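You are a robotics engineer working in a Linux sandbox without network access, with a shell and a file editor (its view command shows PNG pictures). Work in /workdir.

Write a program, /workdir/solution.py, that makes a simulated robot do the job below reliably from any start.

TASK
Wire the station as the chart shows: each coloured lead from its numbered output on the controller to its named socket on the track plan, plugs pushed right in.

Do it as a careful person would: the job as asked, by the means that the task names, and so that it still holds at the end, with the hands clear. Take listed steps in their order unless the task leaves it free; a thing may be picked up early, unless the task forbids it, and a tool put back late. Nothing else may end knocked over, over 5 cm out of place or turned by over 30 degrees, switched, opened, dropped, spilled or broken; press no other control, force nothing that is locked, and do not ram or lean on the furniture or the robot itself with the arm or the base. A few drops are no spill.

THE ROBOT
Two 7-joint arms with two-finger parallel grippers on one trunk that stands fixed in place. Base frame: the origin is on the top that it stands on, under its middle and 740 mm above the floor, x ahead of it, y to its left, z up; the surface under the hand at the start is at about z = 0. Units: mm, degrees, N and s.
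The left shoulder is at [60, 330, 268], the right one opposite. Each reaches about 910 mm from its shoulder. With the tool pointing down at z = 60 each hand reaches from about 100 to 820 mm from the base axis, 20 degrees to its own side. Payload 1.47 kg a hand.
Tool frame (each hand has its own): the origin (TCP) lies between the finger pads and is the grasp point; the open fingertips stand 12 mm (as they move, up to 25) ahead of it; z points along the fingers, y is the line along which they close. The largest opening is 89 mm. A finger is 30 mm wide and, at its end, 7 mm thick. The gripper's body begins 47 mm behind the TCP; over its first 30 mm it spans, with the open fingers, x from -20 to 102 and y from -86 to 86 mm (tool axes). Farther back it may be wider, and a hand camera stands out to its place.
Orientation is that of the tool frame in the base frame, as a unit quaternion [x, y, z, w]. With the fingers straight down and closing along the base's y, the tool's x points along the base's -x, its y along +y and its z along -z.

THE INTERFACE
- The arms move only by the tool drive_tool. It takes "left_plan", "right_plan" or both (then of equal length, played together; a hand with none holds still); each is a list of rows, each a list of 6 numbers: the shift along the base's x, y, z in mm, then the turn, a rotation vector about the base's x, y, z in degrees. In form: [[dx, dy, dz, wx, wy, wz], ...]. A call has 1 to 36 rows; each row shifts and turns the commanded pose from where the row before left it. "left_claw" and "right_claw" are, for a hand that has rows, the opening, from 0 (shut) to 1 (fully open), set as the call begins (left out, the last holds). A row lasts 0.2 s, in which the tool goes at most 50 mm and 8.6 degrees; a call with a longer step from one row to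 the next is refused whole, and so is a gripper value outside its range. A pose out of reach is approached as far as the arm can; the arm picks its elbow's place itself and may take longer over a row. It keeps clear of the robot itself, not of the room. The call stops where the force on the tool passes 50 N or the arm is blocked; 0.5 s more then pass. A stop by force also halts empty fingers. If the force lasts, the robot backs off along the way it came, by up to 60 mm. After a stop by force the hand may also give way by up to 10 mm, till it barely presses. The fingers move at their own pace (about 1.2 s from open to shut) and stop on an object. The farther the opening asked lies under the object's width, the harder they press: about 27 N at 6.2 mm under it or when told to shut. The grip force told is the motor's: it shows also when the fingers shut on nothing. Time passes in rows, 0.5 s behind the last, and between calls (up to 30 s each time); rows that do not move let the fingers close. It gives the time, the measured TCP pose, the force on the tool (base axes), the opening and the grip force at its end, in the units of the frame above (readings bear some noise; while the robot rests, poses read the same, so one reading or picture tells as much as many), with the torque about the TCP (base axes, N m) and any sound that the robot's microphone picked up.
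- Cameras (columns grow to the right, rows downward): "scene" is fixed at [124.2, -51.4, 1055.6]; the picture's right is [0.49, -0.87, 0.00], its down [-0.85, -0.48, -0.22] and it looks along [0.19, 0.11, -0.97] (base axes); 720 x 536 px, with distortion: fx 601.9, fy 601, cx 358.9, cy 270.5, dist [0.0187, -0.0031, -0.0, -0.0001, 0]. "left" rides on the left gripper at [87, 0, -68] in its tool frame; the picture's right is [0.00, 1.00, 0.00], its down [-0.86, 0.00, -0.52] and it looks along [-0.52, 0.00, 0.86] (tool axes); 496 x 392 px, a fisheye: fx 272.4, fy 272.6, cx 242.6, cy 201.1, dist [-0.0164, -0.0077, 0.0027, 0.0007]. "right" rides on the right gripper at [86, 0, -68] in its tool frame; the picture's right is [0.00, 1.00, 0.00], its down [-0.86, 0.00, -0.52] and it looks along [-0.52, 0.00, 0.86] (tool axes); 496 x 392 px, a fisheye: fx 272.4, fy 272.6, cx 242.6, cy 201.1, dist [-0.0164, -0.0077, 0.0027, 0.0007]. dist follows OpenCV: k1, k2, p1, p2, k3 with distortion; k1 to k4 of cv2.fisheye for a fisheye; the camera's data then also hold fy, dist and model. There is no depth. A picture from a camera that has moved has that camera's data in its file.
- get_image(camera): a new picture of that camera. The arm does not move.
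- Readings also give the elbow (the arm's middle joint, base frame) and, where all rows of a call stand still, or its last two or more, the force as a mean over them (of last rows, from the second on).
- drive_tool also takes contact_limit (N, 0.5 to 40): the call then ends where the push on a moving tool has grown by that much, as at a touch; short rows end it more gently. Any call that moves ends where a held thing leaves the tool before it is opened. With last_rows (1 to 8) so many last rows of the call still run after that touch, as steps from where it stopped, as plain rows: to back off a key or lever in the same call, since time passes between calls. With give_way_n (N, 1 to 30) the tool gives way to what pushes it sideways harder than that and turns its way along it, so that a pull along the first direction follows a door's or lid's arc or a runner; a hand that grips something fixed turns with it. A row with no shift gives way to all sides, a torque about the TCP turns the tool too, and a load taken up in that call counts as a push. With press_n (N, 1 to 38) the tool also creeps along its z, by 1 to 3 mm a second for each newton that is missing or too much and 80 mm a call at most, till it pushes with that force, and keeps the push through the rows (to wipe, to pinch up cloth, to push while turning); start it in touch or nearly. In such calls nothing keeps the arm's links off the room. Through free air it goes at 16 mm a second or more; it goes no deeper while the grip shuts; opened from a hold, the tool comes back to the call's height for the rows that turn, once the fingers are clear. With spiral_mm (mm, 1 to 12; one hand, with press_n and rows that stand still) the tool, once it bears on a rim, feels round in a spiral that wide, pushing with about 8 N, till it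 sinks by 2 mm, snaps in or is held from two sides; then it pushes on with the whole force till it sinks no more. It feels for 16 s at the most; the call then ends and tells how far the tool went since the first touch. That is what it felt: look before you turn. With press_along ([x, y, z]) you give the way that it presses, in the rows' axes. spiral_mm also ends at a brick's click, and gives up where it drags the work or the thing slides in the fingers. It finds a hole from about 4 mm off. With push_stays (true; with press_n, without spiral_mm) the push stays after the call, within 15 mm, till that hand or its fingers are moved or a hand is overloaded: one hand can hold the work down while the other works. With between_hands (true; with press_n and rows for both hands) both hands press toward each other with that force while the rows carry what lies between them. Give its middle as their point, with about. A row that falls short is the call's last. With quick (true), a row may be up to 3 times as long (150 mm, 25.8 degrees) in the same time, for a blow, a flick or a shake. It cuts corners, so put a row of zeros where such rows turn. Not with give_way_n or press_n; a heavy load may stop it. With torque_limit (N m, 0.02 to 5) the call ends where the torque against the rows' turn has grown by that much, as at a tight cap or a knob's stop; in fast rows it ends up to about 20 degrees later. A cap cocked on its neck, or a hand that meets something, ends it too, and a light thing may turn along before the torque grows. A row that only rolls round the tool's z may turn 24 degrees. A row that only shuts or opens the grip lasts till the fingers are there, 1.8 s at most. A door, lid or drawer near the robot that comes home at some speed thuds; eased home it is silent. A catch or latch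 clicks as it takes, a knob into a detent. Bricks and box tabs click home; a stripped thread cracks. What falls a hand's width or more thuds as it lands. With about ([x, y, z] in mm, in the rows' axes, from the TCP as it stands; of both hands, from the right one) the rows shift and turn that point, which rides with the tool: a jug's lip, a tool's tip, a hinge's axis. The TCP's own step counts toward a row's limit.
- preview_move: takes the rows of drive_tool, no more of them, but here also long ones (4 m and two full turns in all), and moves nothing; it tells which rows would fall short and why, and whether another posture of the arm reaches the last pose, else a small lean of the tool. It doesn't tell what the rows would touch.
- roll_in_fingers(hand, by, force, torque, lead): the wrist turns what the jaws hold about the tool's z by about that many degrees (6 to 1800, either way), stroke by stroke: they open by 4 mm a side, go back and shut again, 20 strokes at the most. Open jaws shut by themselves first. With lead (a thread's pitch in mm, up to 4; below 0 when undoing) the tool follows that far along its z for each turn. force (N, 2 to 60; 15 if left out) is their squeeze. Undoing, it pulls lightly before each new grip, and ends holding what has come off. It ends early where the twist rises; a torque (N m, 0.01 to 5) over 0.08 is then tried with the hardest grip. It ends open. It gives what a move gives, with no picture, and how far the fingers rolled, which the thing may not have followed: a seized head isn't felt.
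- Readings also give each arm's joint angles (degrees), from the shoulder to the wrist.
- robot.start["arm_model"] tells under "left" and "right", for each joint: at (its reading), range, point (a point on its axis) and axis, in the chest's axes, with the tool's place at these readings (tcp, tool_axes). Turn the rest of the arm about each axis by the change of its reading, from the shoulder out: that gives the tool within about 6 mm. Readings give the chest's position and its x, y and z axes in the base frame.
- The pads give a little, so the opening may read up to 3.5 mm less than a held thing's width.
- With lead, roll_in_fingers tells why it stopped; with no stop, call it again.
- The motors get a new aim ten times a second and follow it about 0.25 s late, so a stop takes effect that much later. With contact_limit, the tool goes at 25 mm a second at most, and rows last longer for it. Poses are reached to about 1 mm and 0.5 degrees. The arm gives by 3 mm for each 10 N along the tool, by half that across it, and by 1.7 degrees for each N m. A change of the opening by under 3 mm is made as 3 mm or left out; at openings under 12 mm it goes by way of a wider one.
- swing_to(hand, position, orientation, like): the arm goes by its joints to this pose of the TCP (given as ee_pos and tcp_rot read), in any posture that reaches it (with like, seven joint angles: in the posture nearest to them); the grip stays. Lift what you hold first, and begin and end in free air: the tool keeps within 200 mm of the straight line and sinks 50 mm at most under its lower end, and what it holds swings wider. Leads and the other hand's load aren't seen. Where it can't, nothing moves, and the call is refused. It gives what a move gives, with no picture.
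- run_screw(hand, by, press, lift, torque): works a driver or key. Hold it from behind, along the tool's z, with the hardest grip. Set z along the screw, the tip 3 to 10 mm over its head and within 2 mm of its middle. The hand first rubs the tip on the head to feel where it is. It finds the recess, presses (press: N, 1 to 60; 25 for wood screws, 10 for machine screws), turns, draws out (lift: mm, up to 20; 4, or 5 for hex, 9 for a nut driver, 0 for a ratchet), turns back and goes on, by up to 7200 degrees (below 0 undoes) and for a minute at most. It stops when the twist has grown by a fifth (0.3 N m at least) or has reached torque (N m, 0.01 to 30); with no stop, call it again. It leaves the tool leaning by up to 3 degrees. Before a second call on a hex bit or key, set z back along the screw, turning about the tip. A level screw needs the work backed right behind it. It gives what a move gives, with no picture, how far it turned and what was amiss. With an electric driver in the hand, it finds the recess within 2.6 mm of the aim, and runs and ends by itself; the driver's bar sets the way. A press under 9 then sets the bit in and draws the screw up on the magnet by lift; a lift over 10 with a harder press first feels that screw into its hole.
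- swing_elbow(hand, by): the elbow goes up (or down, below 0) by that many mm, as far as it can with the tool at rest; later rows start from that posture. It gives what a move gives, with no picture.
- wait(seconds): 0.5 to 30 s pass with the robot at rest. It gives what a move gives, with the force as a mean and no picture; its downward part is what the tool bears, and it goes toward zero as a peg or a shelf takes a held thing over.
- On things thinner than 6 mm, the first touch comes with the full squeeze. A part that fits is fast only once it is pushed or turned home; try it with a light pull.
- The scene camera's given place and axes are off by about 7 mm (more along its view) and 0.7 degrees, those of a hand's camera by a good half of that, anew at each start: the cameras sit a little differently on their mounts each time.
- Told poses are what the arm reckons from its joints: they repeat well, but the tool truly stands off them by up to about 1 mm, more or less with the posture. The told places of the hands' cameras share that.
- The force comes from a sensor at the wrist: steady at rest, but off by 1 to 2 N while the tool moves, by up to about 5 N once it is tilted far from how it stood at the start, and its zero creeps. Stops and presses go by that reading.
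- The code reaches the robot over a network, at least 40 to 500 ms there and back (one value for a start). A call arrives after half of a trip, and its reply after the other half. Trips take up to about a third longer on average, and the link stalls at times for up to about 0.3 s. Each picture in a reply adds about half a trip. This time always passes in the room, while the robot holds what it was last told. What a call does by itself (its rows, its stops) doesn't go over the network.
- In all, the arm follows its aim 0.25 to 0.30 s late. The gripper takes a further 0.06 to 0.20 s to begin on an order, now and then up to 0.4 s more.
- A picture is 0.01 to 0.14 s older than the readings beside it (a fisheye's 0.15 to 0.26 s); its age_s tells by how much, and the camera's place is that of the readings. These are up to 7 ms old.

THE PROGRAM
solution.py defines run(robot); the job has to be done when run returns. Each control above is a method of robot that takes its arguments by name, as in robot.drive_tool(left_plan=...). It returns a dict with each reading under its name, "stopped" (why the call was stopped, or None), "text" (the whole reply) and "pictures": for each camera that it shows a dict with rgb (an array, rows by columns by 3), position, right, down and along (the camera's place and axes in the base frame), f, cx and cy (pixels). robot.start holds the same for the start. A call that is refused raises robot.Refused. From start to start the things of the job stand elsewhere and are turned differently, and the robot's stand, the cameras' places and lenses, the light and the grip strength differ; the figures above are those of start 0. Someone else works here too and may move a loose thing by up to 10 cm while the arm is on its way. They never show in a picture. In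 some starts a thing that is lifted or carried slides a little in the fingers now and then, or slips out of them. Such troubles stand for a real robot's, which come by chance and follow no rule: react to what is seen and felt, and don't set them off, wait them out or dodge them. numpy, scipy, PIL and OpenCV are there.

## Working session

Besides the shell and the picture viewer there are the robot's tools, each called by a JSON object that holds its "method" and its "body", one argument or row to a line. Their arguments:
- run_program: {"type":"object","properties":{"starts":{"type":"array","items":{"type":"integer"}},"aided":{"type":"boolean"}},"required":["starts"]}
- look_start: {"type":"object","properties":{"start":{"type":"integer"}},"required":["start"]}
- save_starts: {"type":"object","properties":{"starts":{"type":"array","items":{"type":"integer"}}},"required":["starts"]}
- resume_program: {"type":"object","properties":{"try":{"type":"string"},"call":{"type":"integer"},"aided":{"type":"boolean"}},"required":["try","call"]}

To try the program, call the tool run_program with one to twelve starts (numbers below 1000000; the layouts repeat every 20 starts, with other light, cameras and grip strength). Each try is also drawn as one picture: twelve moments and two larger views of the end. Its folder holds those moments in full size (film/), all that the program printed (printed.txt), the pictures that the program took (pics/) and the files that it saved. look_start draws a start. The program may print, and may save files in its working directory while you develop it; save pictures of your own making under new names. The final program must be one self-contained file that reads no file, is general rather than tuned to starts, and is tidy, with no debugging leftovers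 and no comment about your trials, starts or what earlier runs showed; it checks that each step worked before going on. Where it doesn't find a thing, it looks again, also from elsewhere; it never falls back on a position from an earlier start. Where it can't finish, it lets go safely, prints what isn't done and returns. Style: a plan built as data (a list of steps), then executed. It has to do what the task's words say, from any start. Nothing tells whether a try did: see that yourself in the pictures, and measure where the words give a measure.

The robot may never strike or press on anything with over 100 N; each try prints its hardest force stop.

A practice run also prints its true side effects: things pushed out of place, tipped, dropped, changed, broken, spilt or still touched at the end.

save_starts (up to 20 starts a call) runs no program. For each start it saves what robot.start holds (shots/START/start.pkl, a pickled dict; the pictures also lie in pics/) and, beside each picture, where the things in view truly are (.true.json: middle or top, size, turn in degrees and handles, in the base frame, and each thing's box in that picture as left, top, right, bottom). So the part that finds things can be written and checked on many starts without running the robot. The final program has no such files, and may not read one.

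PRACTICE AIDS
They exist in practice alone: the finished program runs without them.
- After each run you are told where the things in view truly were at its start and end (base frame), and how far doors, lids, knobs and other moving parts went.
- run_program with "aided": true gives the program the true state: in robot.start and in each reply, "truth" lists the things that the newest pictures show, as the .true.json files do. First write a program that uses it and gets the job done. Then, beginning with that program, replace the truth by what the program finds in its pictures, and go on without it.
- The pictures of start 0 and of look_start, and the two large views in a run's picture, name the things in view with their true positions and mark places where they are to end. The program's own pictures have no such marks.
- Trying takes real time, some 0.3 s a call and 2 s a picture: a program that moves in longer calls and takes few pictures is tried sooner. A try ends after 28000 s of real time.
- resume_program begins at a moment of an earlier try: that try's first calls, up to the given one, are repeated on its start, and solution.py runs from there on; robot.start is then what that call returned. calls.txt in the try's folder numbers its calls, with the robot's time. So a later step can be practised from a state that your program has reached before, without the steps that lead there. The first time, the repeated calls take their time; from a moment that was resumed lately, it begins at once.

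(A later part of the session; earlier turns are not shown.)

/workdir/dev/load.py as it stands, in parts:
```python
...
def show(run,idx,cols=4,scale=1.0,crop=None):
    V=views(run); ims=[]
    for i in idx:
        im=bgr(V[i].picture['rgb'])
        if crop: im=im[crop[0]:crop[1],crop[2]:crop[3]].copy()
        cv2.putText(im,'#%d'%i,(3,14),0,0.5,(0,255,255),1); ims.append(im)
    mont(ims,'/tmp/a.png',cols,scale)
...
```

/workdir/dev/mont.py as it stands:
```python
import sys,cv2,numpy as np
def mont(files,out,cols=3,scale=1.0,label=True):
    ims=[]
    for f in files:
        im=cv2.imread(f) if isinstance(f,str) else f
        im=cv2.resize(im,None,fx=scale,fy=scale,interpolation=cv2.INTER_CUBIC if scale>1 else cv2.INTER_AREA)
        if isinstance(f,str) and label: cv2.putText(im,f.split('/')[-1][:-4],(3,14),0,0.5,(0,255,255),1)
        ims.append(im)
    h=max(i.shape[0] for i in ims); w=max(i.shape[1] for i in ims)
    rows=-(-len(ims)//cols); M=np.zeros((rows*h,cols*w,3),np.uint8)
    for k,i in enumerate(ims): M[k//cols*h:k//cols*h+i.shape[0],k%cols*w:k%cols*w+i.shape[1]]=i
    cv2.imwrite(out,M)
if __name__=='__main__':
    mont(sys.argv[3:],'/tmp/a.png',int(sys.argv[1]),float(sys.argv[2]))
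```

```bash
cd /workdir/dev; cat src/22_chart.py src/25_room.py src/30_arm.py
```

```text
# ---------------------------------------------------------------- reading the chart

def chart_frame(station):
    """About where the chart leans behind the station: z runs up its face."""
    return Pose(station.to_base([250, 0, 90]), station.axes @ turn("y", 30))


def bar_ends(likeness):
    """The left and right end of the long coloured bar in a picture of the chart, or None."""
    _, labels, stats, _ = cv2.connectedComponentsWithStats(np.uint8(likeness > 0.5))
    for label, (left, _, width, height, area) in enumerate(stats):
        if 140 < width < 240 and height < 35 and area > 4 * width:
            rows, columns = np.nonzero(labels == label)
            line = np.polyfit(columns, rows, 1)
            return [(column, np.polyval(line, column)) for column in (left, left + width - 1)]
    return None


def cut_out(ink):
    left, top, width, height = cv2.boundingRect(np.uint8(ink > 0.5))
    if min(width, height) < 4:
        raise Trouble("a word of the chart does not show")
    return ink[top:top + height, left:left + width]


def lettered(word):
    """A word in narrow, bold capitals."""
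    letters = []
    for letter in word:
        drawn = cut_out(np.float32(cv2.putText(np.zeros((80, 80), np.uint8), letter, (10, 60), 0, 2, 1, 10)))
        letters.append(np.pad(cv2.resize(drawn, ({"I": 9, "M": 33, "W": 33}.get(letter, 20), 48)), ((0, 0), (1, 2))))
    return cut_out(np.hstack(letters))


def word_likeness(word, other):
    """Up to 1 for two words of the same shape and proportions."""
    shapes = [cv2.resize(ink, (60, 20), interpolation=cv2.INTER_AREA) for ink in (word, other)]
    shapes = [(cv2.GaussianBlur(shape, (0, 0), 1.5) - cv2.GaussianBlur(shape, (0, 0), 5)).ravel() for shape in shapes]
    return np.corrcoef(shapes)[0, 1] - abs(np.log(word.shape[1] * other.shape[0] / (word.shape[0] * other.shape[1])))


def read_chart(view, station):
    """For each colour, its output and its socket on the plan."""
    grid = level_grid(np.array([-150, 0, 0]), 190, 300, 1.0)[..., [2, 1, 0]] * -1
    flat = view.sample(view.rgb, chart_frame(station).to_base(grid))
    bars = {colour: bar_ends(colour_likeness(flat, colour)) for colour in TINTS}
    if None in bars.values():
        raise Trouble("not all bars of the chart show")
    ends = np.array(list(bars.values()))
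    heights = ends[..., 1].mean(1)
    rows = np.round((heights - heights.min()) / np.median(np.diff(np.sort(heights)))).astype(int)
    readings = []
    for numbers in (rows + first for first in (1, 2) if rows.max() + first <= len(OUTPUTS)):
        straight = np.array([[(0, 60 * number), (380, 60 * number)] for number in numbers], float)
        chart = cv2.warpPerspective(flat.mean(2), cv2.findHomography(ends.reshape(-1, 2), straight.reshape(-1, 2))[0], (560, 460))
        patches = [chart[60 * row + 22:60 * row + 72, 395:545] for row in range(len(OUTPUTS))]
        words = [cut_out(np.float32(ramp(patch, np.percentile(patch, 80), patch.min()))) for patch in patches]
        likenesses = np.array([[word_likeness(word, lettered(name)) for name in PLAN_SOCKETS] for word in words])
        lines, names = linear_sum_assignment(-likenesses)
        colours = dict(zip(numbers, bars))
        readings.append((likenesses[lines, names].min(), {
            colours.get(line + 1, "white"): (f"output {line + 1}", list(PLAN_SOCKETS)[name]) for line, name in zip(lines, names)}))
        note("chart", likenesses[lines, names].round(2), (likenesses[lines, names] - np.sort(likenesses, 1)[:, -2]).round(2))
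    sureness, wiring = max(readings, key=lambda reading: reading[0], default=(0, {}))
    if sureness < 0.1 or len(wiring) < len(COLOURS):
        raise Trouble("the chart cannot be read")
    return wiring


# ---------------------------------------------------------------- kinematics and clearance

class Chain:
    """An arm's kinematics, for arrays of postures."""

    def __init__(self, start, hand):
        model = start["arm_model"][hand]
        chest = Pose(np.array(start["chest position"]), np.array(start["chest axes"]).T)
        self.zero = np.array(model["at"])
        self.low, self.high = np.array(model["range"]).T
        self.points = chest.to_base(model["point"])
        self.spins = np.array([unit(chest.axes @ axis) for axis in model["axis"]])
        self.crosses = np.array([np.cross(np.eye(3), axis) for axis in self.spins])
        self.tool = Pose(chest.to_base(model["tcp"]), chest.axes @ np.array(model["tool_axes"]).T)

    def forward(self, joints):
        """The tool's pose, and a point and the direction of each joint's axis."""
        angles = np.radians(joints - self.zero)[..., None, None]
        turns = np.eye(3) + np.sin(angles) * self.crosses + (1 - np.cos(angles)) * (self.crosses @ self.crosses)
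        axes, shift, points, spins = np.zeros(joints.shape[:-1] + (3, 3)) + np.eye(3), 0, [], []
        for index, (point, spin) in enumerate(zip(self.points, self.spins)):
            points.append(axes @ point + shift)
            spins.append(axes @ spin)
            axes = axes @ turns[..., index, :, :]
            shift = points[-1] - axes @ point
        return Pose(axes @ self.tool.at + shift, axes @ self.tool.axes), np.stack(points, -2), np.stack(spins, -2)

    def rates(self, joints):
        """The tool's pose, and for each joint how fast it shifts (in 300 mm) and turns the tool."""
        tool, points, spins = self.forward(joints)
        return tool, np.concatenate([np.cross(spins, tool.at[..., None, :] - points) / 300, spins], -1)

    def solve(self, joints, goal, rounds):
        """The joints that reach a pose by the least motion, as the arm itself picks them, and whether they do."""
        for _ in range(rounds):
            tool, rates = self.rates(joints)
            twist = np.cross(tool.axes, goal.axes, axis=-2).sum(-1) / 2
            error = np.concatenate([(goal.at - tool.at) / 300, twist], -1)
            change = rates @ np.linalg.solve(rates.swapaxes(-1, -2) @ rates + 1e-3 * np.eye(6), error[..., None])
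            joints = np.clip(joints + np.clip(np.degrees(change[..., 0]), -25, 25), self.low, self.high)
        return joints, (np.linalg.norm(error, axis=-1) < 0.02) & ((tool.axes * goal.axes).sum((-1, -2)) > 2)

    def follow(self, joints, stances):
        """The postures along a path of stances (its steps on the first axis), and whether all are reached."""
        postures, reached = [], True
        for stance in stances:
            joints, fine = self.solve(joints, tool_pose(stance), 3)
            postures.append(joints)
            reached = reached & fine
        return np.array(postures), reached

    def swayed(self, joints):
        """Postures with the elbow a little to one side, then to the other, as the arm may come to stand."""
        sway = 11 * np.linalg.svd(self.rates(joints)[1])[0][..., -1]
        return np.vstack([joints + sway, joints - sway])

    def strain(self, joints):
        """0 in an easy posture, 1 at a joint's limit or where the arm can hardly move some way."""
        rates = self.rates(joints)[1]
        agility = np.sqrt(np.abs(np.linalg.det(rates.swapaxes(-1, -2) @ rates)))
        slack = np.minimum(joints - self.low, self.high - joints).min(-1)
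        return np.maximum(ramp(slack, 22, 3), ramp(agility, 0.6, 0.1))

    def links(self, joints):
        """The tool's pose, and the middles of the balls (of LINK_RADII) that cover the arm's links."""
        tool, points, spins = self.forward(joints)
        shoulder, upper, elbow, wrist, flange = (points[..., index, :] for index in (1, 2, 3, 4, 6))
        bend = wrist + ((elbow - wrist) * spins[..., 4, :]).sum(-1, keepdims=True) * spins[..., 4, :]
        balls = [shoulder + (upper - shoulder) * share for share in (0.3, 0.65)] + [elbow]
        balls += [bend + (wrist - bend) * share for share in (0.1, 0.33, 0.56, 0.78, 1)]
        balls += [flange - tool.axes[..., 2] * back for back in (97, 50, 5)]
        return tool, np.stack(balls, -2)


LINK_RADII = np.array([60, 60, 75, 55, 50, 50, 55, 60, 46, 44, 42])


def hand_balls(opening):
    """Rows of x, y, z (tool axes), radius and wanted room, for balls that cover the hand."""
    gap, balls = opening / 2, []
    for side in (-1, 1):
        balls += [(x, side * (gap + 3.5), FINGERTIP - 3.5, 3, 2) for x in (-11.5, 0, 11.5)]
        balls += [(x, side * (gap + 11), z, 3, 3) for x in (-12.5, 12.5) for z in (9, -4, -17)]
        balls += [(0, side * (gap + 7), z, 7, 3) for z in (4, -12)]
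        balls += [(0, side * (gap + y), z, 13, 6) for y, z in ((18, -32), (38, -52), (38, -70))]
        balls += [(0, side * y, z, radius, 8) for y, z, radius in ((12, -67, 22), (27, -90, 28), (16, -122, 37))]
        balls += [(x, side * 9, z, 9, 10) for x, z in ((95, -68), (107, -83), (79, -74))]
    return np.array(balls + [(88, 0, -92, 14, 10), (62, 0, -106, 12, 10)], float)


def block(frame, low, high, rounding=0.0):
    """An obstacle as one row: middle, axes, half sizes and rounding."""
    low, high = np.array(low, float), np.array(high, float)
    return np.r_[frame.to_base((low + high) / 2), frame.axes.ravel(), (high - low) / 2, rounding]


def furniture(station):
    """What stands round the arms: table, equipment, chart, walls, the clutter at both ends, and the camera's mast."""
    boom = Pose(np.array([0.0, 0, 110]), turn("y", -15))
    return [block(station, low, high) for low, high in (
        ((-900, -900, -99), (900, 900, 0)), BOARD, CONTROLLER, TRACK_PLAN, ((248, -295, 0), (420, 295, 90)),
        ((420, -900, 0), (500, 900, 900)), ((225, -900, 635), (420, 900, 900)), ((-900, -900, 0), (900, -715, 900)),
        ((-200, -780, 0), (300, -470, 120)), ((-200, 445, 0), (300, 900, 35)))] + [
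        block(chart_frame(station), (0, -255, 0), (30, 255, 300)), block(boom, (-35, -35, 0), (35, 35, 650)),
        block(BASE, (-50, -50, 0), (50, 50, 70)), block(BASE, (0, -35, 0), (88, 35, 125))]


def plug_block(plug):
    sleeve = SLEEVE * (plug.pitch > 70)
    return block(plug.frame, (-HALF_BODY - sleeve, -HALF_WIDTH, -HALF_WIDTH), (HALF_BODY, HALF_WIDTH, HALF_WIDTH))


def cord_block(plug):
    """Where the cord of a seated plug rises."""
    return block(plug.frame, (-HALF_BODY - 65, 0, 0), (0, 0, 0))


def distances(points, blocks):
    """How far each point lies from the nearest block."""
    points, nearest = points.astype(np.float32), np.inf
    for row in np.array(blocks, np.float32):
        outside = np.maximum(np.abs((points - row[:3]) @ row[3:12].reshape(3, 3)) - row[12:15], 0)
        nearest = np.minimum(nearest, np.sqrt(np.einsum("...i,...i", outside, outside)) - row[15])
    return nearest


def hand_crowding(tool, opening, blocks):
    """0 where the hand has room to spare, 1 or more where it touches a block."""
    balls = hand_balls(opening)
    room = distances(tool.to_base(balls[:, :3]), blocks) - balls[:, 3]
    return np.maximum(1 - room / balls[:, 4], 0).max(-1)


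def cord_nearness(tool, cords):
    """About how many of some cords the shut hand may catch on."""
    balls = hand_balls(2 * HALF_WIDTH)
    centres = tool.to_base(balls[:, :3])
    return sum(ramp((distances(centres, [cord]) - balls[:, 3]).min(-1), 25, -10) for cord in cords)


def arm_crowding(chain, joints, blocks):
    """The same for the links, also among themselves."""
    tool, links = chain.links(joints)
    room = (distances(links, blocks) - LINK_RADII).min(-1)
    ends = np.concatenate([links[..., 6:, :], tool.to_base([(0, 0, -85), (0, 0, -15), (90, 0, -78)])], -2)
    column = chain.points[0] - np.outer([0, 80, 160, 230], UP)
    trunk = np.concatenate([links[..., :2, :], np.broadcast_to(column, joints.shape[:-1] + (4, 3))], -2)
    apart = np.linalg.norm(ends[..., None, :] - trunk[..., None, :, :], axis=-1).min(-1)
    own_room = (apart - 65 - np.r_[LINK_RADII[6:], 55, 35, 28]).min(-1)
    return np.maximum(1 - np.minimum(room, own_room) / 30, 0)


def penalty(*levels):
    """A cost that grows with each level and bars any that reaches 1."""
    return sum(np.where(level < 1, level ** 2, np.inf) for level in levels)


# ---------------------------------------------------------------- the arms

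PARKED = np.array([50.0, -40, -55, 120, -30, 95, -130])  # the wide side of the shoulder is turned from the board
FELL_SHORT = "the arm fell short"
SEEDS = np.random.default_rng(0).uniform([-50, -60, -70, 70, -120, 20, -170], [110, 30, 70, 160, 120, 130, 170], (90, 7))


def rows_between(start, goal, speed):
    """Equal rows from one pose to another; speed 1 is nearly the most that a row allows."""
    step = start.step_to(goal)
    count = int(np.ceil(max(np.linalg.norm(step[:3]) / 46, np.linalg.norm(step[3:]) / 8.2, 1e-6) / speed))
    return [step / count] * count


class Arm:
    """One arm with its hand and camera. `aim` is the commanded pose, `pose` the measured one."""

    def __init__(self, robot, hand):
        self.robot, self.hand, self.side = robot, hand, SIDE[hand]
        self.chain = Chain(robot.start, hand)
        self.mount, self.grey = np.zeros(6), np.full(3, 100.0)
        self.station = Pose(np.array([180.0, 30, 0]), np.eye(3))  # the nearest it can stand, until it has been seen
        self.snapped = False
        self.read(robot.start)
        self.aim = self.pose

    def read(self, reply):
        self.pose = Pose(np.array(reply[f"{self.hand}_ee_pos"], float),
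                         Rotation.from_quat(reply[f"{self.hand}_tcp_rot"]).as_matrix())
        self.joints = np.array(reply[f"{self.hand}_joint angles"], float)
        self.opening = reply[f"{self.hand}_opening"]
        self.stopped = reply["stopped"] or (FELL_SHORT if "out of reach" in reply["text"] else None)
        self.snapped |= "snap" in reply["text"].partition("heard:")[2].split("\n")[0]

    def call(self, control, **arguments):
        try:
            self.read(control(**arguments))
        except self.robot.Refused as refusal:
            raise Refusal(f"the {self.hand} arm refuses a move: {refusal}") from None

    @property
    def holds_plug(self):
        return 10 < self.opening < 13.5

    def drive(self, rows, opening=None, **options):
        """Play rows; returns why they were not played to the end, or None."""
        if opening is not None:
            options[f"{self.hand}_claw"] = min(opening / 89, 1.0)
        for first in range(0, len(rows), 36):
            part = rows[first:first + 36]
            self.call(self.robot.drive_tool, **{f"{self.hand}_plan": np.array(part).tolist()}, **options)
            for row in part:
                self.aim = self.aim.stepped(row)
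            if self.stopped or np.linalg.norm(self.aim.at - self.pose.at) > 8:
                self.aim = self.pose
                return self.stopped or FELL_SHORT
        return None

    def shift(self, by, speed, **options):
        return self.drive(rows_between(self.aim, Pose(self.aim.at + by, self.aim.axes), speed), **options)

    def move(self, *stances, speed=1.0, **options):
        goals = [tool_pose(stance) for stance in stances]
        legs = zip([self.aim] + goals, goals)
        return self.drive([row for start, goal in legs for row in rows_between(start, goal, speed)], **options)

    def can_pass(self, stances):
        """Whether the robot's own checks let the tool go through some stances."""
        goals = [tool_pose(stance) for stance in stances]
        rows = [start.step_to(goal).tolist() for start, goal in zip([self.aim] + goals, goals)]
        with suppress(self.robot.Refused):
            return f"{self.hand} hand would fall short" not in self.robot.preview_move(**{f"{self.hand}_plan": rows})
        return False

    def settle(self, stance):
        """Take up what the tool still lacks of a stance."""
        lack = stance[:3] - self.pose.at
        if np.linalg.norm(lack) > 0.6:
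            self.drive([np.r_[np.clip(lack, -3, 3), 0, 0, 0], np.zeros(6)])

    def grip(self, opening):
        self.drive([np.zeros(6)], opening)

    def swing(self, joints):
        goal = self.chain.forward(joints)[0]
        self.call(self.robot.swing_to, hand=self.hand, position=goal.at.tolist(), like=joints.tolist(),
                  orientation=Rotation.from_matrix(goal.axes).as_quat().tolist())
        self.aim = self.pose if self.stopped else goal
        if self.stopped:
            raise Trouble(f"the {self.hand} arm was stopped on its way")

    def look(self):
        self.call(self.robot.wait, seconds=0.5)  # pictures lag behind the readings
        picture = self.robot.get_image(camera=self.hand)["pictures"][self.hand]
        return View(picture, self.pose, self.opening, self.mount, self.grey)

    def blocks(self, joints):
        """This arm in a posture, as obstacles for the other one."""
        tool, links = self.chain.links(joints)
        housing = self.chain.points[1] - self.side * 75 * self.chain.forward(joints)[2][1]
        balls = [*zip(links, LINK_RADII), (housing, 65), (tool.to_base([20, 0, -60]), 100)]
        foot = self.chain.points[0] * [1, 1, 0]
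        return [block(BASE, at, at, radius + 25) for at, radius in balls] + [block(BASE, foot, self.chain.points[0], 95)]

    def posture_cost(self, joints, blocks):
        return penalty(arm_crowding(self.chain, joints, blocks), self.chain.strain(joints))

    def postures(self, stance, blocks, count):
        """Different postures that reach a stance, the roomiest first, and their costs."""
        joints, reached = self.chain.solve(np.vstack([self.joints, SEEDS]), tool_pose(stance), 25)
        joints = joints[reached]
        costs = self.posture_cost(joints, blocks) + (np.abs(joints - self.joints) / 500).sum(-1) ** 2 / 3
        chosen = []
        for index in np.argsort(costs):
            if np.isfinite(costs[index]) and all(np.abs(joints[index] - joints[other]).max() > 18 for other in chosen):
                chosen.append(index)
        return joints[chosen[:count]], costs[chosen[:count]]

    def way_to(self, goal, blocks, spread):
        """Postures between which the joints can move evenly to a goal, straying by about a spread, and touch nothing."""
        def crowding(joints):
            hand = hand_crowding(self.chain.forward(joints)[0], self.opening, blocks)
            return np.maximum(hand, arm_crowding(self.chain, joints, blocks))

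        first, last = np.maximum(crowding(np.array([self.joints, goal])) + 0.05, 0.7)
        allowed = np.maximum(np.linspace(first, min(first, 1) - first + 0.5, 24), max(min(first, 1), last))[:, None]
        vias = (self.joints + goal) / 2 + np.random.default_rng(spread).normal(0, spread, (1 + 6 * spread, 7))
        vias = np.clip(vias, self.chain.low + 8, self.chain.high - 8)
        path = np.concatenate([np.linspace(self.joints, vias, 12), np.linspace(vias, goal, 12)])
        length = np.linalg.norm(np.diff(self.chain.links(path)[1], axis=0), axis=-1).sum(0).max(-1)
        costs = np.where((crowding(path) <= allowed).all(0), length, np.inf)
        if np.isinf(costs.min()):
            raise Refusal("the way is not free")
        return [vias[costs.argmin()], goal] if spread else [goal]

    def travel(self, goal, blocks):
        """Bring the empty hand to a posture, by ever wider ways until one is free."""
        for spread in (0, 15, 35, 60):
            with suppress(Refusal):
                for via in self.way_to(goal, blocks, spread):
                    pieces = int(np.ceil((np.abs(via - self.joints) / [50, 50, 50, 50, 70, 70, 120]).max()))
                    for joints in np.linspace(self.joints, via, pieces + 1)[1:]:
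                        self.swing(joints)
                return
        raise Refusal(f"the {self.hand} arm finds no free way")
```

```bash
cd /workdir/dev; cat src/35_route.py dbg.py; cat t44.py; cat dry.py; cat load.py ed.py
```

```text
# ---------------------------------------------------------------- planning how to take a plug and where to bring it

# The angle from the fingers to the pin. The hand leans back to pick a plug up and forward to plug it in.
PLUGGING_SLANTS = (20, 25, 30, 35, 42)
LAYING_SLANTS = (35, 55, 75, 90, -90, -70)
QUARTER_TURNS = (0, 90, 180, -90)
CARRY_HEIGHT = 155.0
RELEASE_OPENING = 23.0


@dataclass
class Hold:
    """Where a plug's middle is in tool axes, and its slant."""
    centre: np.ndarray
    slant: float

    @classmethod
    def ideal(cls, slant):
        """Held so that one corner of the fingertips clears the board, and the other the socket."""
        upward, _, ahead = turn("y", abs(slant)).T
        front, rear = np.array([HALF_FINGER, 0, FINGERTIP]), np.array([-HALF_FINGER, 0, FINGERTIP])
        centre = (front @ ahead + 4 - HALF_BODY) * ahead + (rear @ upward + HALF_WIDTH - 1) * upward
        return cls(centre * [np.sign(slant), 1, 1], slant)

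    def stance_for(self, plug):
        """The stance that puts the held plug where another one is."""
        lean = np.sign(self.slant) * (90 - plug.pitch) - self.slant
        return stance_with(self.centre, plug.centre, plug.yaw + 180 * (self.slant < 0), lean)

    def plug(self, tool):
        yaw, lean = tool.stance[3:]
        pitch = 90 - np.sign(self.slant) * (lean + self.slant)
        return Plug(tool.to_base(self.centre), yaw + 180 * (self.slant < 0), pitch)


@dataclass
class Route:
    """How an arm takes a plug: its posture over the plug, the slant, and how far the hand is yawed from the plug."""
    cost: float
    arm: Arm
    plug: Plug
    posture: np.ndarray
    slant: float
    skew: float


def grip_opening(skew):
    return 22 + 0.3 * abs((skew + 45) % 90 - 45)


def lifted(stance):
    return raised(stance, np.maximum(CARRY_HEIGHT - stance[..., 2], 0))


def drawn_back(stance):
    return stance - np.r_[tool_pose(stance).axes[:, 2] * 40, 0, 0]


def carry_path(start, ends):
    """Up, across and down, from a stance to each of several."""
    ends = ends.copy()
    ends[..., 3] = start[3] + wrapped(ends[..., 3] - start[3])
    start = np.broadcast_to(start, ends.shape)
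    return np.concatenate([np.linspace(start, lifted(start), 4)[1:], np.linspace(lifted(start), lifted(ends), 15)[1:],
                           np.linspace(lifted(ends), ends, 4)[1:]])


def delivery_costs(arm, joints, start, ends, blocks, cords):
    """The cost of carrying a plug to each end stance (columns) from each posture at the start (rows)."""
    path = carry_path(start, ends)
    postures, reached = arm.chain.follow(np.repeat(joints[:, None], len(ends), 1), path)
    hand = hand_crowding(tool_pose(path[2:]), RELEASE_OPENING, blocks).max(0)
    snags = 0.5 * cord_nearness(tool_pose(ends), cords)
    twist = np.abs(wrapped(ends[:, 3] - start[3])) / 181
    costs = arm.posture_cost(postures, blocks)
    return np.where(reached, costs.max(0) + costs[-1] + snags + penalty(hand, twist), np.inf)


def routes(arm, plug, goals, slants, blocks, cords):
    """The best route for each slant that can bring a plug to one of some goals (all in station axes)."""
    skews = np.array([0, -10, 10, -20, 20, -30, 30] if plug.pitch < 70 else QUARTER_TURNS)
    for slant in slants:
        hold = Hold.ideal(slant)
        starts = [hold.stance_for(replace(plug, yaw=plug.yaw + skew).to_base(arm.station)) for skew in skews]
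        grip_costs = [penalty(hand_crowding(tool_pose(raised(start, [1, 15])), grip_opening(skew), blocks).max())
                      + (skew % 90 > 0) * (skew / 25) ** 2 for skew, start in zip(skews, starts)]
        ends = np.array([hold.stance_for(goal.to_base(arm.station)) for goal in goals])
        roomy = hand_crowding(tool_pose(ends), RELEASE_OPENING, blocks) < 1
        ends, scores = ends[roomy], np.array([goal.score for goal in goals])[roomy]
        for choice in np.argsort(grip_costs)[:3]:
            if not np.isfinite(grip_costs[choice]) or not len(ends):
                break
            start = starts[choice]
            joints, costs = arm.postures(start, blocks, 8)
            if len(joints):
                deliveries = delivery_costs(arm, arm.chain.swayed(joints), start, ends, blocks, cords) - scores
                costs = costs + np.maximum(*np.split(deliveries, 2)).min(1) + grip_costs[choice]
                if np.isfinite(costs.min()):
                    above = arm.chain.follow(joints[costs.argmin()], np.linspace(start, lifted(start), 4))[0][-1]
                    yield Route(costs.min(), arm, plug, above, slant, skews[choice])
                    break


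# ---- development logging
import pickle, time as _time, traceback
LOG = []
_log = open('log.pkl', 'wb')
LIMIT = 2300
_trace = open('trace.txt', 'w')
def note(*a):
    print(*a, file=_trace); _trace.flush()
_drive, _look, _swing, _read = Arm.drive, Arm.look, Arm.swing, Arm.read
_N = [0, 0.0]
def _fmt(v): return ' '.join('%.1f' % x for x in v)
def _r(self, reply):
    _read(self, reply); _N[1] = reply['t']; self.text = reply['text']; self.force = np.array(reply[f'{self.hand}_contact_force'], float)
    if _N[1] > LIMIT: raise RuntimeError('practice time limit')
def _d(self, rows, opening=None, **o):
    want = self.aim
    for r in rows: want = want.stepped(r)
    s = _drive(self, rows, opening, **o); _N[0] += -(-len(rows) // 36)
    e = want.step_to(self.pose)
    note('   .%d t%.0f %s n=%d %s at %s err %s/%.1f F %s op %.1f J %s %s' % (_N[0], _N[1], self.hand[0], len(rows), {k: v for k, v in o.items() if k != 'press_along'} or '', _fmt(self.pose.at), _fmt(e[:3]), np.linalg.norm(e[3:]), _fmt(self.force), self.opening, self.joints.round().astype(int).tolist(), (s or '')[:90]))
    if 'heard' in self.text.lower() and 'snap' not in self.text or 'fell short' in (s or '') or 'left the' in (s or ''): note('      text:', ' '.join(l for l in self.text.split('\n') if not l.startswith(('left_', 'right_', 'chest', 't:')))[:500])
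    return s
def _l(self):
    v = _look(self); _N[0] += 2
    LOG.append(0); pickle.dump(dict(hand=self.hand, picture=v.picture, at=v.tool.at, axes=v.tool.axes, opening=v.opening, mount=self.mount.copy(), grey=self.grey.copy(), joints=self.joints, station=(self.station.at, self.station.axes)), _log); _log.flush()
    note('   .%d %s look #%d' % (_N[0], self.hand[0], len(LOG) - 1))
    return v
def _s(self, joints):
    try: _swing(self, joints); _N[0] += 1
    except Trouble as t:
        note('SWING', t, joints.round().astype(int).tolist(), self.stopped); raise
    note('   .%d t%.0f %s swing at %s J %s off %.1f %s' % (_N[0], _N[1], self.hand[0], _fmt(self.pose.at), self.joints.round().astype(int).tolist(), np.abs(joints - self.joints).max(), self.stopped or ''))
Arm.drive, Arm.look, Arm.swing, Arm.read = _d, _l, _s, _r
def peek(arm): arm.look()
_run = run
def run(robot):
    try: _run(robot)
    except Exception as e:
        note(traceback.format_exc()); print('EXC', repr(e)[:200])
    finally:
        print('cpu %.0f t %.0f calls %d' % (_time.process_time(), _N[1], _N[0]))
from load import *
from t4x import true_station
import load
class Fake:
    Refused=RuntimeError
    def __init__(s,n): s.start=pickle.load(open(f'/workdir/shots/{n}/start.pkl','rb'))
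def mkjob(n):
    job=Job(Fake(n)); job.doubt=(0,)
    for a in job.arms: a.station=true_station(n); a.joints=PARKED.copy(); a.opening=23
    return job
if __name__=='__main__':
    job=mkjob(7)
    for c,s in (('green','WEST'),('green','output 5'),('red','MAIN'),('red','output 3'),('blue','LOOP'),('blue','output 1'),('purple','SIGNAL'),('purple','output 7'),('white','output 4')): job.seated[c][s]=seated_plug(s)
    plug=Plug(np.array([-26,274.6,18]),-70)
    goals=[replace(seated_plug('EAST', -60 + off), score=-(off / 120) ** 2) for off in range(-180, 180, 15)]
    job.best_route(plug,goals,PLUGGING_SLANTS); job.best_route(plug,job.resting_places('white'),LAYING_SLANTS)
    for arm in job.arms:
        for x in (-80,-40,0,40,80):
            r=[]
            for y in (220,260,300,340):
                blocks=job.airspace(arm); ok=''
                for yaw in arm.side*np.array([0,30,60,90]):
                    st=stance_with(CAMERA,arm.station.to_base([x,y,230]),arm.station.yaw+yaw,15)
                    ok+='Y' if hand_crowding(tool_pose(st),23,blocks)<1 and len(arm.postures(st,blocks,1)[0]) else '.'
                r.append(ok)
            print(arm.hand,x,r)
# kinematic dry run: python3 dry.py starts...
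from load import *
from t4x import true_station
import load
G=sys.modules['load'].__dict__
OUT=[]
def _note(*a):
    s=' '.join(str(x) for x in a)
    if s.startswith(('==','TROUBLE','  carry','l ','r ')) or s=='': OUT.append(s)
G['note']=_note; G['peek']=lambda a: None
class Fake:
    Refused=RuntimeError
    def __init__(s,n): s.start=pickle.load(open(f'/workdir/shots/{n}/start.pkl','rb'))
def sw(self,j): self.joints=j; self.pose=self.aim=self.chain.forward(j)[0]; self.stopped=None
def dr(self,rows,opening=None,**o):
    if opening is not None: self.opening=max(opening,12)
    if o.get('contact_limit') in (3.5,9,16,25) and len(rows)>0 and self.opening==12:
        if o['contact_limit']==16: self.snapped=True
        return 'stop'
    for r in rows:
        self.aim=self.aim.stepped(r); self.joints,ok=self.chain.solve(self.joints,self.aim,4)
        if not ok: OUT.append('TROUBLE unreachable row')
    self.pose=self.aim
class FV:
    def within(s,f): return s
    def remounted(s,m): return s
Arm.swing=sw; Arm.drive=dr; Arm.look=lambda s: (OUT.append('LOOK'+s.hand[0]) if abs(s.pose.stance[4]+30)<1 and s.pose.at[2]>160 else 0, FV())[1]
V0={'green':188,'blue':255,'white':322,'orange':386,'red':-188,'purple':-258,'yellow':-328}
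CH={"blue": ("output 1", "LOOP"), "yellow": ("output 2", "YARD"), "red": ("output 3", "MAIN"),"white": ("output 4", "EAST"), "green": ("output 5", "WEST"), "orange": ("output 6", "LAMPS"),"purple": ("output 7", "SIGNAL")}
def go(n):
    S=true_station(n); OUT.clear()
    G['find_station']=lambda v:S; G['calibrate']=lambda v,s:(np.zeros(6),S); G['board_grey']=lambda v,s:np.ones(3); G['read_chart']=lambda v,s:CH
    G['spot_socket']=lambda *a:None; G['standing_heights']=lambda v,p:{k:0 for k in p}; Arm.can_pass=lambda *a:True; G['fit_plug']=lambda v,c,e,f:replace(e,score=1)
    def fp(views,colour,near,reach,count,known):
        v=V0[colour]; P=[Plug(np.array([-5,v+np.sign(v)*k,18.]),0,0,0.9) for k in (0,33)][2-count:]
        return [p for p in P if np.linalg.norm((p.centre-near)[:2])<reach]
    G['find_plugs']=fp
    t=time.time(); run(Fake(n))
    s=''
    for l in OUT:
        if l.startswith('=='): s+=' '+l.split()[-1][:2]+':'
        elif l.startswith('TROUBLE'): s+='['+l[8:]+']'
        elif l.startswith('  carry'): s+='/%-4d'%(15*round(wrapped(float(l.split()[2])-S.yaw)/15))
        elif l.startswith('LOOK'): pass
        elif l: s+=''.join(l.split()[:2])[:4].replace('0.','.')
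        else: s+='none'
    print(n,'%.0fs'%(time.time()-t),s)
for n in sys.argv[1:]:
    if '=' in n: G[n.split('=')[0]]=float(n.split('=')[1])
    else: go(int(n))
import glob,pickle,time,json,re,sys
for _f in sorted(glob.glob('/workdir/dev/src/*.py')): exec(compile(open(_f).read(),_f,'exec'))
from mont import mont
def note(*a): print(*a)
np.set_printoptions(precision=2,suppress=True,linewidth=170)
def entries(run):
    f=open(glob.glob(f'/workdir/runs/{run}/log.pkl')[0],'rb'); L=[]
    while True:
        try: e=pickle.load(f)
        except Exception: return L
        L+=e if isinstance(e,list) else [e]
def views(run):
    L=entries(run); out=[]
    for e in L:
        v=View(e['picture'],Pose(e['at'],e['axes']),e['opening'],e['mount'],e.get('grey',np.full(3,100.))); v.hand=e['hand']; v.mount=e['mount']; v.station=None if e['station'] is None else Pose(*e['station']); v.joints=e.get('joints')
        out.append(v)
    return out
def bgr(a): return np.clip(a,0,255).astype(np.uint8)[:,:,::-1].copy()
def show(run,idx,cols=4,scale=1.0,crop=None):
    V=views(run); ims=[]
    for i in idx:
        im=bgr(V[i].picture['rgb'])
        if crop: im=im[crop[0]:crop[1],crop[2]:crop[3]].copy()
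        cv2.putText(im,'#%d'%i,(3,14),0,0.5,(0,255,255),1); ims.append(im)
    mont(ims,'/tmp/a.png',cols,scale)
def overlay(v,S,k=2):
    im=cv2.resize(bgr(v.picture['rgb']*1.3),None,fx=k,fy=k,interpolation=cv2.INTER_CUBIC)
    def poly(P,c): cv2.polylines(im,[((v.project(S.to_base(P))+0.5)*k*8-4).astype(np.int32)],True,c,1,cv2.LINE_AA,3)
    a=np.linspace(0,6.28,16)
    for p in SOCKETS.values(): poly(np.array(p)+3.3*np.c_[np.cos(a),np.sin(a),0*a],(0,255,255))
    for lo,hi in (CONTROLLER,TRACK_PLAN,BOARD):
        c=np.array([[lo[0],lo[1],hi[2]],[hi[0],lo[1],hi[2]],[hi[0],hi[1],hi[2]],[lo[0],hi[1],hi[2]]])
        poly(np.vstack([np.linspace(c[i],c[(i+1)%4],30) for i in range(4)]),(255,0,255))
    return im
def sub(f,a,b,n=1):
    f='/workdir/dev/'+f; s=open(f).read(); assert a in s,(f,a); assert n!=1 or s.count(a)==1,('many',f,a); open(f,'w').write(s.replace(a,b))
def between(f,a,b,new):
    f='/workdir/dev/'+f; s=open(f).read(); i=s.index(a); j=s.index(b,i) if b else len(s); open(f,'w').write(s[:i]+new+s[j:])
```

```bash
cd /workdir/runs; ls | tail -15; grep -n -v '^   \.' 027_start87/trace.txt | sed -n '/== white EAST/,$p' | cut -c1-150 | head -120
```

```text
024_start78
025_start78
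026_start78
027_start80
027_start82
027_start83
027_start86
027_start87
027_start90
027_start91
027_start93
027_start94
027_start97
027_start98
027_start99
444:== white EAST
450:  plug? white 2 [-28.2  42.   40.4] yaw 10.7 pitch 58.9  0.57 0.50
451:  plug? white 1 [-22.1 -82.9  54. ] yaw 15.2 pitch 75.0  0.49 0.55
457:  plug? white 2 [-25.7 274.4  18.2] yaw 290.2 pitch 5.9  0.92 0.77
458:TROUBLE the left camera cannot get to its viewpoint
459:== white EAST
465:  plug? white 1 [118.6 -62.7  44. ] yaw -10.9 pitch -25.0  0.50 0.50
466:  plug? white 2 [-28.6  -0.6  38.7] yaw 22.9 pitch 67.9  0.49 0.39
467:  plug? white 2 [-27.5 -43.2  41.9] yaw 43.9 pitch 65.1  0.46 0.38
472:  plug? white 2 [-26.  274.7  16.9] yaw 288.7 pitch 1.1  0.90 0.70
473:TROUBLE the left camera cannot get to its viewpoint
474:== white EAST
481:  plug? white 1 [-26.7 -79.5  54. ] yaw 50.0 pitch 50.0  0.59 0.45
482:  plug? white 1 [-21.3  74.6  54. ] yaw 289.4 pitch 50.0  0.52 0.48
487:  plug? white 2 [-25.7 274.9  17.7] yaw 291.1 pitch 9.0  0.97 0.80
488:TROUBLE the left camera cannot get to its viewpoint
489:== white EAST
494:  plug? white 1 [154.  -11.5  44. ] yaw 214.3 pitch 50.0  0.50 0.41
495:  plug? white 2 [-31.    1.1  32.6] yaw -10.3 pitch 72.7  0.48 0.34
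496:  plug? white 2 [202.9  54.3  25.4] yaw 266.0 pitch -3.5  0.48 0.46
497:  plug? white 2 [-27.3 -85.5  41.8] yaw 398.4 pitch 65.4  0.48 0.42
502:  plug? white 2 [-26.  275.1  15.9] yaw 289.8 pitch 10.2  0.86 0.79
503:TROUBLE the left camera cannot get to its viewpoint
504:== white EAST
509:  plug? white 2 [-25.2  43.7  43.9] yaw 5.2 pitch 65.9  0.56 0.42
515:  plug? white 2 [-25.9 274.8  17. ] yaw 291.0 pitch 9.2  0.90 0.76
516:TROUBLE the left camera cannot get to its viewpoint
517:== white EAST
523:  plug? white 1 [ -8.1 -40.6 106. ] yaw 351.6 pitch 75.0  0.62 0.36
524:  plug? white 1 [-25.  -82.8  54. ] yaw 31.1 pitch 50.0  0.56 0.44
525:  plug? white 1 [ 174.2 -111.5   44. ] yaw 297.7 pitch -25.0  0.55 0.59
532:  plug? white 1 [ 244.9 -125.3  110. ] yaw 88.2 pitch 25.0  0.59 0.72
533:l 1.88 s35 k20 | l 1.98 s30 k20 | l 2.04 s42 k20 | r 2.35 s35 k20
539:  close look [17.5 -6.4  0. ] 10.8 0.65
543:TROUBLE the white plug is no longer where it was
544:== yellow YARD
550:  plug? yellow 2 [  -6.  -328.2   16.8] yaw 0.1 pitch -1.4  1.00 0.87
551:  plug? yellow 2 [  -5.9 -361.4   16.7] yaw -0.1 pitch -1.6  0.99 0.87
552:l 0.74 s30 k0 | r 0.75 s25 k0 | l 0.77 s35 k0 | r 0.89 s30 k0
559:  close look [ 2.4 -0.7  0. ] -0.4 0.85
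564:  down to [ 0.6 -0.  -1.8]  -0.9
567:  carry yaw -15 cost 0.55 best -15
570:  socket [-0.1  0.5  0. ]
573:  hop (0, 0)
575:    push 3.5 short 11.0 [-0.6 -0.2] 
577:    push 9 short 9.2 [-0.4 -0.3] 
579:    push 16 short 3.2 [ 0.6 -0.4] 
581:    push 25 short 1.5 [ 0.3 -0.6] SNAP
586:== yellow output 2
593:  plug? yellow 2 [  45.6 -298.6   17.5] yaw 41.8 pitch -8.2  0.91 0.77
598:  plug? yellow 2 [  45.  -299.9   16.5] yaw 41.4 pitch -2.9  0.97 0.83
599:r 0.50 s35 k0 | r 1.01 s30 k0 | l 1.15 s35 k0 | l 1.52 s30 k0
604:  close look [-1.2  1.1  0. ] -0.3 0.85
608:  down to [-0.4 -0.2 -1.6] touched -0.6
611:  carry yaw 15 cost 0.19 best 15
614:  socket [1.1 1.3 0. ]
617:  hop (0, 0)
619:    push 3.5 short 9.8 [-0.1 -0.1] 
621:    push 9 short 6.3 [-0.2 -0.2] 
623:    push 16 short 1.5 [-0.5  0.2] SNAP
625:    push 25 short 0.0 [-0.7  0.7] SNAP
630:== orange LAMPS
637:  plug? orange 2 [ -6.9 418.9  18.3] yaw -0.2 pitch -4.5  1.00 0.83
638:  plug? orange 2 [ -6.9 385.7  17.2] yaw 0.3 pitch -3.3  1.00 0.78
639:l 0.60 s20 k0 | l 0.88 s25 k0 | l 1.01 s30 k0 | l 1.19 s35 k0
644:  close look [ 1.1 -0.9  0. ] 0.4 0.88
648:  down to [-0.4  0.6  1.8] touched 2.7
651:  carry yaw 15 cost 0.57 best 15
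654:  socket [-0.9  0.5  0. ]
657:  hop (0, 0)
659:    push 3.5 short 10.7 [-0.2  0.3] 
661:    push 9 short 9.0 [-0.4  0.1] 
663:    push 16 short 1.4 [-0.9 -0.1] SNAP
665:    push 25 short 1.6 [-0.5 -0.3] SNAP
670:== orange output 6
676:  plug? orange 2 [ 55.9 333.9  17.4] yaw 312.6 pitch -12.3  0.92 0.65
681:  plug? orange 2 [ 54.7 335.7  17.4] yaw 313.2 pitch -3.5  0.97 0.77
682:l 0.78 s30 k0 | r 0.99 s30 k0 | l 1.23 s35 k0 | r 1.41 s35 k0
688:  close look [ 0.1 -2.1  0. ] 1.1 0.88
692:  down to [-0.   0.5 -1.2] touched -0.3
695:  carry yaw 30 cost 0.50 best 30
698:  socket [0.7 0.2 0. ]
701:  hop (0, 0)
703:    push 3.5 short 9.9 [-0.5 -0.4] 
705:    push 9 short 6.5 [-0.6 -0.2] 
707:    push 16 short 1.5 [-0.5 -0.2] SNAP
709:    push 25 short 1.4 [-0.6 -0.5] SNAP
740:  fits {'MAIN': '0.35', 'output 3': '0.66', 'LAMPS': '0.61', 'output 6': '0.54', 'YARD': '0.61', 'output 2': '0.65', 'WEST': '0.27', 'output 5': '
741:  seated? {'MAIN': -2.0, 'output 3': 0.0, 'LAMPS': 0.5, 'output 6': 0.0, 'YARD': 0.0, 'output 2': 0.5, 'WEST': -0.5, 'output 5': 0.5, 'output 1': 
742:== press white output 4
743:r 0.29 s35 k90 | r 0.32 s30 k90 | l 0.35 s35 k90 | l 0.38 s30 k90
748:  comb -1
755:    push 25 short 0.1 [-0.5 -0.7] 
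760:== white EAST
766:  plug? white 2 [ 260.8 -177.6   85.9] yaw 253.1 pitch 13.4  0.70 0.65
771:  plug? white 2 [ 308.9 -135.3   15.5] yaw 310.9 pitch 14.6  0.51 0.59
776:  plug? white 1 [-24.8 -85.   54. ] yaw 331.6 pitch 50.0  0.60 0.58
785:  plug? white 2 [-28.8  41.6  40. ] yaw 10.3 pitch 58.1  0.51 0.41
786:  plug? white 2 [-17.8  -2.7  56. ] yaw 318.2 pitch 61.6  0.48 0.41
787:  plug? white 2 [-1.4  9.3 84.4] yaw 94.9 pitch 27.5  0.46 0.35
799:  plug? white 1 [288.3 190.8  32. ] yaw 247.0 pitch 50.0  0.70 0.69
807:  plug? white 1 [ -49.2 -128.4  104. ] yaw 239.8 pitch 50.0  0.51 0.37
808:  plug? white 2 [-39.9 -46.9  79.9] yaw 248.1 pitch 50.9  0.47 0.21
809:  plug? white 2 [-23.3 -36.3  42. ] yaw 229.9 pitch 48.8  0.46 0.40
815:  plug? white 2 [-26.1 274.6  17. ] yaw 290.2 pitch 2.0  0.90 0.77
816:TROUBLE the left camera cannot get to its viewpoint
817:== white EAST
823:  plug? white 2 [255.2 -96.5  92. ] yaw 97.9 pitch 14.8  0.76 0.82
824:
825:
826:TROUBLE no hand can take the white plug where it lies
827:== white EAST
832:  plug? white 2 [233.8 -36.8 140.5] yaw 278.2 pitch -15.7  0.56 0.78
837:  plug? white 2 [233.8  22.1 140. ] yaw 276.9 pitch -15.3  0.65 0.74
838:r 0.98 s42 k-10 | r 1.04 s20 k-20 | r 1.15 s25 k-20 | r 1.24 s30 k-20
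843:  close look [20.5  5.8  0. ] -13.8 0.84
847:TROUBLE the white plug is no longer where it was
848:== white EAST
855:  plug? white 1 [371.8 118.9   6. ] yaw 103.9 pitch 0.0  0.83 0.79
860:  plug? white 1 [286.7 106.8  58. ] yaw 253.4 pitch 25.0  0.71 0.77
```

```bash
cd /workdir/runs; grep -n  '' 027_start87/trace.txt | sed -n '395,462p' | grep -v swing | cut -c1-150; grep -n 'white' 027_start87/trace.txt | head
```

```text
395:    push 9 short 5.7 [ 0.3 -0.4] 
396:   .340 t640 l n=21 {'contact_limit': 16} at 308.2 -95.6 72.1 err -0.3 -0.5 22.7/0.3 F 0.1 0.2 1.3 op 12.0 J [75, 32, 0, 104, -38, 73, -39] stoppe
397:    push 16 short 0.7 [-0.3 -0.5] SNAP
398:   .341 t643 l n=17 {'contact_limit': 25} at 308.2 -95.8 72.1 err 0.0 -0.2 22.7/0.3 F -0.2 0.3 1.5 op 12.0 J [75, 33, 0, 103, -38, 73, -39] stoppe
399:    push 25 short 0.7 [-0.4 -0.7] SNAP
400:   .342 t644 l n=1  at 308.1 -95.0 71.8 err -0.1 0.8 -0.3/0.5 F -0.6 -0.1 0.6 op 22.8 J [75, 32, 0, 104, -38, 72, -39] 
401:   .343 t646 l n=5 {'contact_limit': 6} at 289.4 -114.0 101.4 err 0.3 0.9 -0.2/0.5 F -0.4 0.0 0.3 op 22.8 J [77, 32, 1, 100, -36, 78, -40] 
402:   .344 t649 l n=6 {'contact_limit': 6} at 288.5 -113.9 154.4 err -0.6 1.0 -0.6/0.5 F -0.6 0.0 0.2 op 22.8 J [76, 27, 2, 98, -35, 83, -43] 
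403:   .346 l look #64
404:== white output 4
407:   .350 l look #65
409:   .353 l look #66
410:  plug? white 2 [ -7.5 355.8  17.3] yaw 0.3 pitch -1.0  0.94 0.77
411:  plug? white 2 [ -7.7 322.7  16.9] yaw 0.4 pitch -1.8  0.81 0.56
412:l 1.51 s35 k0 | l 1.62 s25 k-10 | l 1.70 s30 k-10 | l 2.43 s42 k0
415:   .356 t665 l n=3  at 197.6 411.4 94.7 err -0.5 0.1 -0.2/0.2 F 0.9 -0.2 1.2 op 44.8 J [80, -90, -89, 139, -48, 130, -125] 
416:   .358 l look #67
417:  close look [ 0.3 -1.4  0. ] -1.5 0.82
418:   .359 t668 l n=1  at 197.9 409.9 84.9 err -0.4 0.5 0.0/0.2 F 0.4 -0.3 1.2 op 22.0 J [80, -91, -91, 139, -49, 130, -126] 
419:   .360 t670 l n=4 {'contact_limit': 5} at 197.9 410.4 53.2 err -0.4 1.0 -0.7/0.2 F 0.6 -0.1 1.0 op 22.0 J [80, -93, -95, 139, -55, 129, -127] 
420:   .361 t672 l n=2  at 198.0 408.8 54.3 err -0.7 0.4 -0.3/0.2 F 0.6 -0.1 1.0 op 22.0 J [81, -93, -95, 139, -55, 129, -127] 
421:   .362 t674 l n=10 {'contact_limit': 3.5} at 199.0 409.1 38.5 err 0.7 -0.3 1.6/0.2 F 0.5 -0.4 1.7 op 22.0 J [81, -94, -98, 139, -58, 128, -128] s
422:  down to [ 0.7 -0.3 -1.4] touched -0.4
423:   .363 t676 l n=1  at 198.9 409.1 38.5 err -0.1 0.0 0.0/0.0 F 0.5 -0.2 1.5 op 12.0 J [81, -94, -98, 139, -58, 128, -128] 
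424:   .365 l look #68
425:  carry yaw 75 cost 1.38 best 75
426:   .366 t699 l n=34 {'contact_limit': 15} at 179.1 36.9 156.0 err -0.2 1.5 1.0/0.2 F -0.5 -0.1 0.3 op 12.0 J [101, 2, -22, 128, -14, 82, -20] 
427:   .368 l look #69
428:  socket [0.4 0.4 0. ]
429:   .369 t703 l n=9 {'contact_limit': 8} at 179.2 36.9 98.6 err 0.0 1.3 1.6/0.2 F -0.5 0.2 1.8 op 12.0 J [99, 8, -21, 132, -13, 73, -20] 
430:   .370 t704 l n=2  at 179.3 35.9 97.0 err 0.1 1.6 1.7/0.3 F -0.5 0.3 2.0 op 12.0 J [99, 9, -21, 132, -13, 72, -20] 
431:  hop (0, 0)
432:   .371 t706 l n=26 {'contact_limit': 3.5} at 179.1 35.6 91.6 err -0.1 1.3 31.6/0.2 F -0.8 0.5 1.9 op 12.0 J [99, 9, -21, 132, -13, 72, -20] stopp
433:    push 3.5 short 9.6 [-0.   0.1] 
434:   .372 t708 l n=23 {'contact_limit': 9} at 178.9 35.2 90.2 err -0.2 -0.4 30.2/0.2 F -0.9 0.7 3.8 op 12.0 J [99, 10, -21, 132, -13, 71, -20] stopp
435:    push 9 short 8.2 [-0.5  0.2] 
436:   .373 t711 l n=22 {'contact_limit': 16} at 178.7 35.2 87.8 err -0.2 0.0 27.8/0.3 F -1.3 1.3 6.1 op 12.0 J [98, 10, -20, 132, -13, 71, -20] stopp
437:    push 16 short 5.8 [-0.5  0.4] 
438:   .374 t714 l n=21 {'contact_limit': 25} at 179.0 35.8 83.9 err 0.3 0.6 23.9/1.0 F -0.7 2.7 6.3 op 12.0 J [98, 10, -20, 132, -13, 70, -19] stoppe
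439:    push 25 short 1.9 [0.1 0.2] SNAP
440:   .375 t716 l n=1  at 178.1 35.1 85.1 err -0.9 -0.7 1.2/0.6 F -2.2 0.3 4.3 op 22.4 J [98, 9, -20, 133, -13, 70, -19] 
441:   .376 t718 l n=5 {'contact_limit': 6} at 173.7 14.3 114.9 err 0.3 0.5 -1.9/1.0 F -0.9 1.2 -0.1 op 22.8 J [98, 10, -19, 126, -12, 77, -20] 
442:   .377 t720 l n=5 {'contact_limit': 6} at 173.6 13.9 153.6 err 0.2 0.1 -1.4/1.0 F -0.5 -0.1 0.4 op 22.8 J [98, 6, -18, 124, -13, 83, -20] 
443:   .379 l look #70
444:== white EAST
446:   .382 l look #71
449:   .386 l look #72
450:  plug? white 2 [-28.2  42.   40.4] yaw 10.7 pitch 58.9  0.57 0.50
451:  plug? white 1 [-22.1 -82.9  54. ] yaw 15.2 pitch 75.0  0.49 0.55
454:   .390 l look #73
456:   .393 l look #74
457:  plug? white 2 [-25.7 274.4  18.2] yaw 290.2 pitch 5.9  0.92 0.77
458:TROUBLE the left camera cannot get to its viewpoint
459:== white EAST
462:   .397 l look #75
27:  plug? white 1 [ -7.1 355.6  18. ] yaw -0.0 pitch 0.0  0.99 0.84
28:  plug? white 1 [ -7.5 322.9  18. ] yaw 0.0 pitch 0.0  0.95 0.80
50:  plug? white 1 [ 113.8 -136.1   44. ] yaw 98.8 pitch 0.0  0.66 0.62
404:== white output 4
410:  plug? white 2 [ -7.5 355.8  17.3] yaw 0.3 pitch -1.0  0.94 0.77
411:  plug? white 2 [ -7.7 322.7  16.9] yaw 0.4 pitch -1.8  0.81 0.56
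444:== white EAST
450:  plug? white 2 [-28.2  42.   40.4] yaw 10.7 pitch 58.9  0.57 0.50
451:  plug? white 1 [-22.1 -82.9  54. ] yaw 15.2 pitch 75.0  0.49 0.55
457:  plug? white 2 [-25.7 274.4  18.2] yaw 290.2 pitch 5.9  0.92 0.77
```

```bash
cd /workdir/dev; python3 -c "
from load import *
show('027_start87',[65,66,73,74],cols=2,scale=1.4)"
```

```text
(no output)
```

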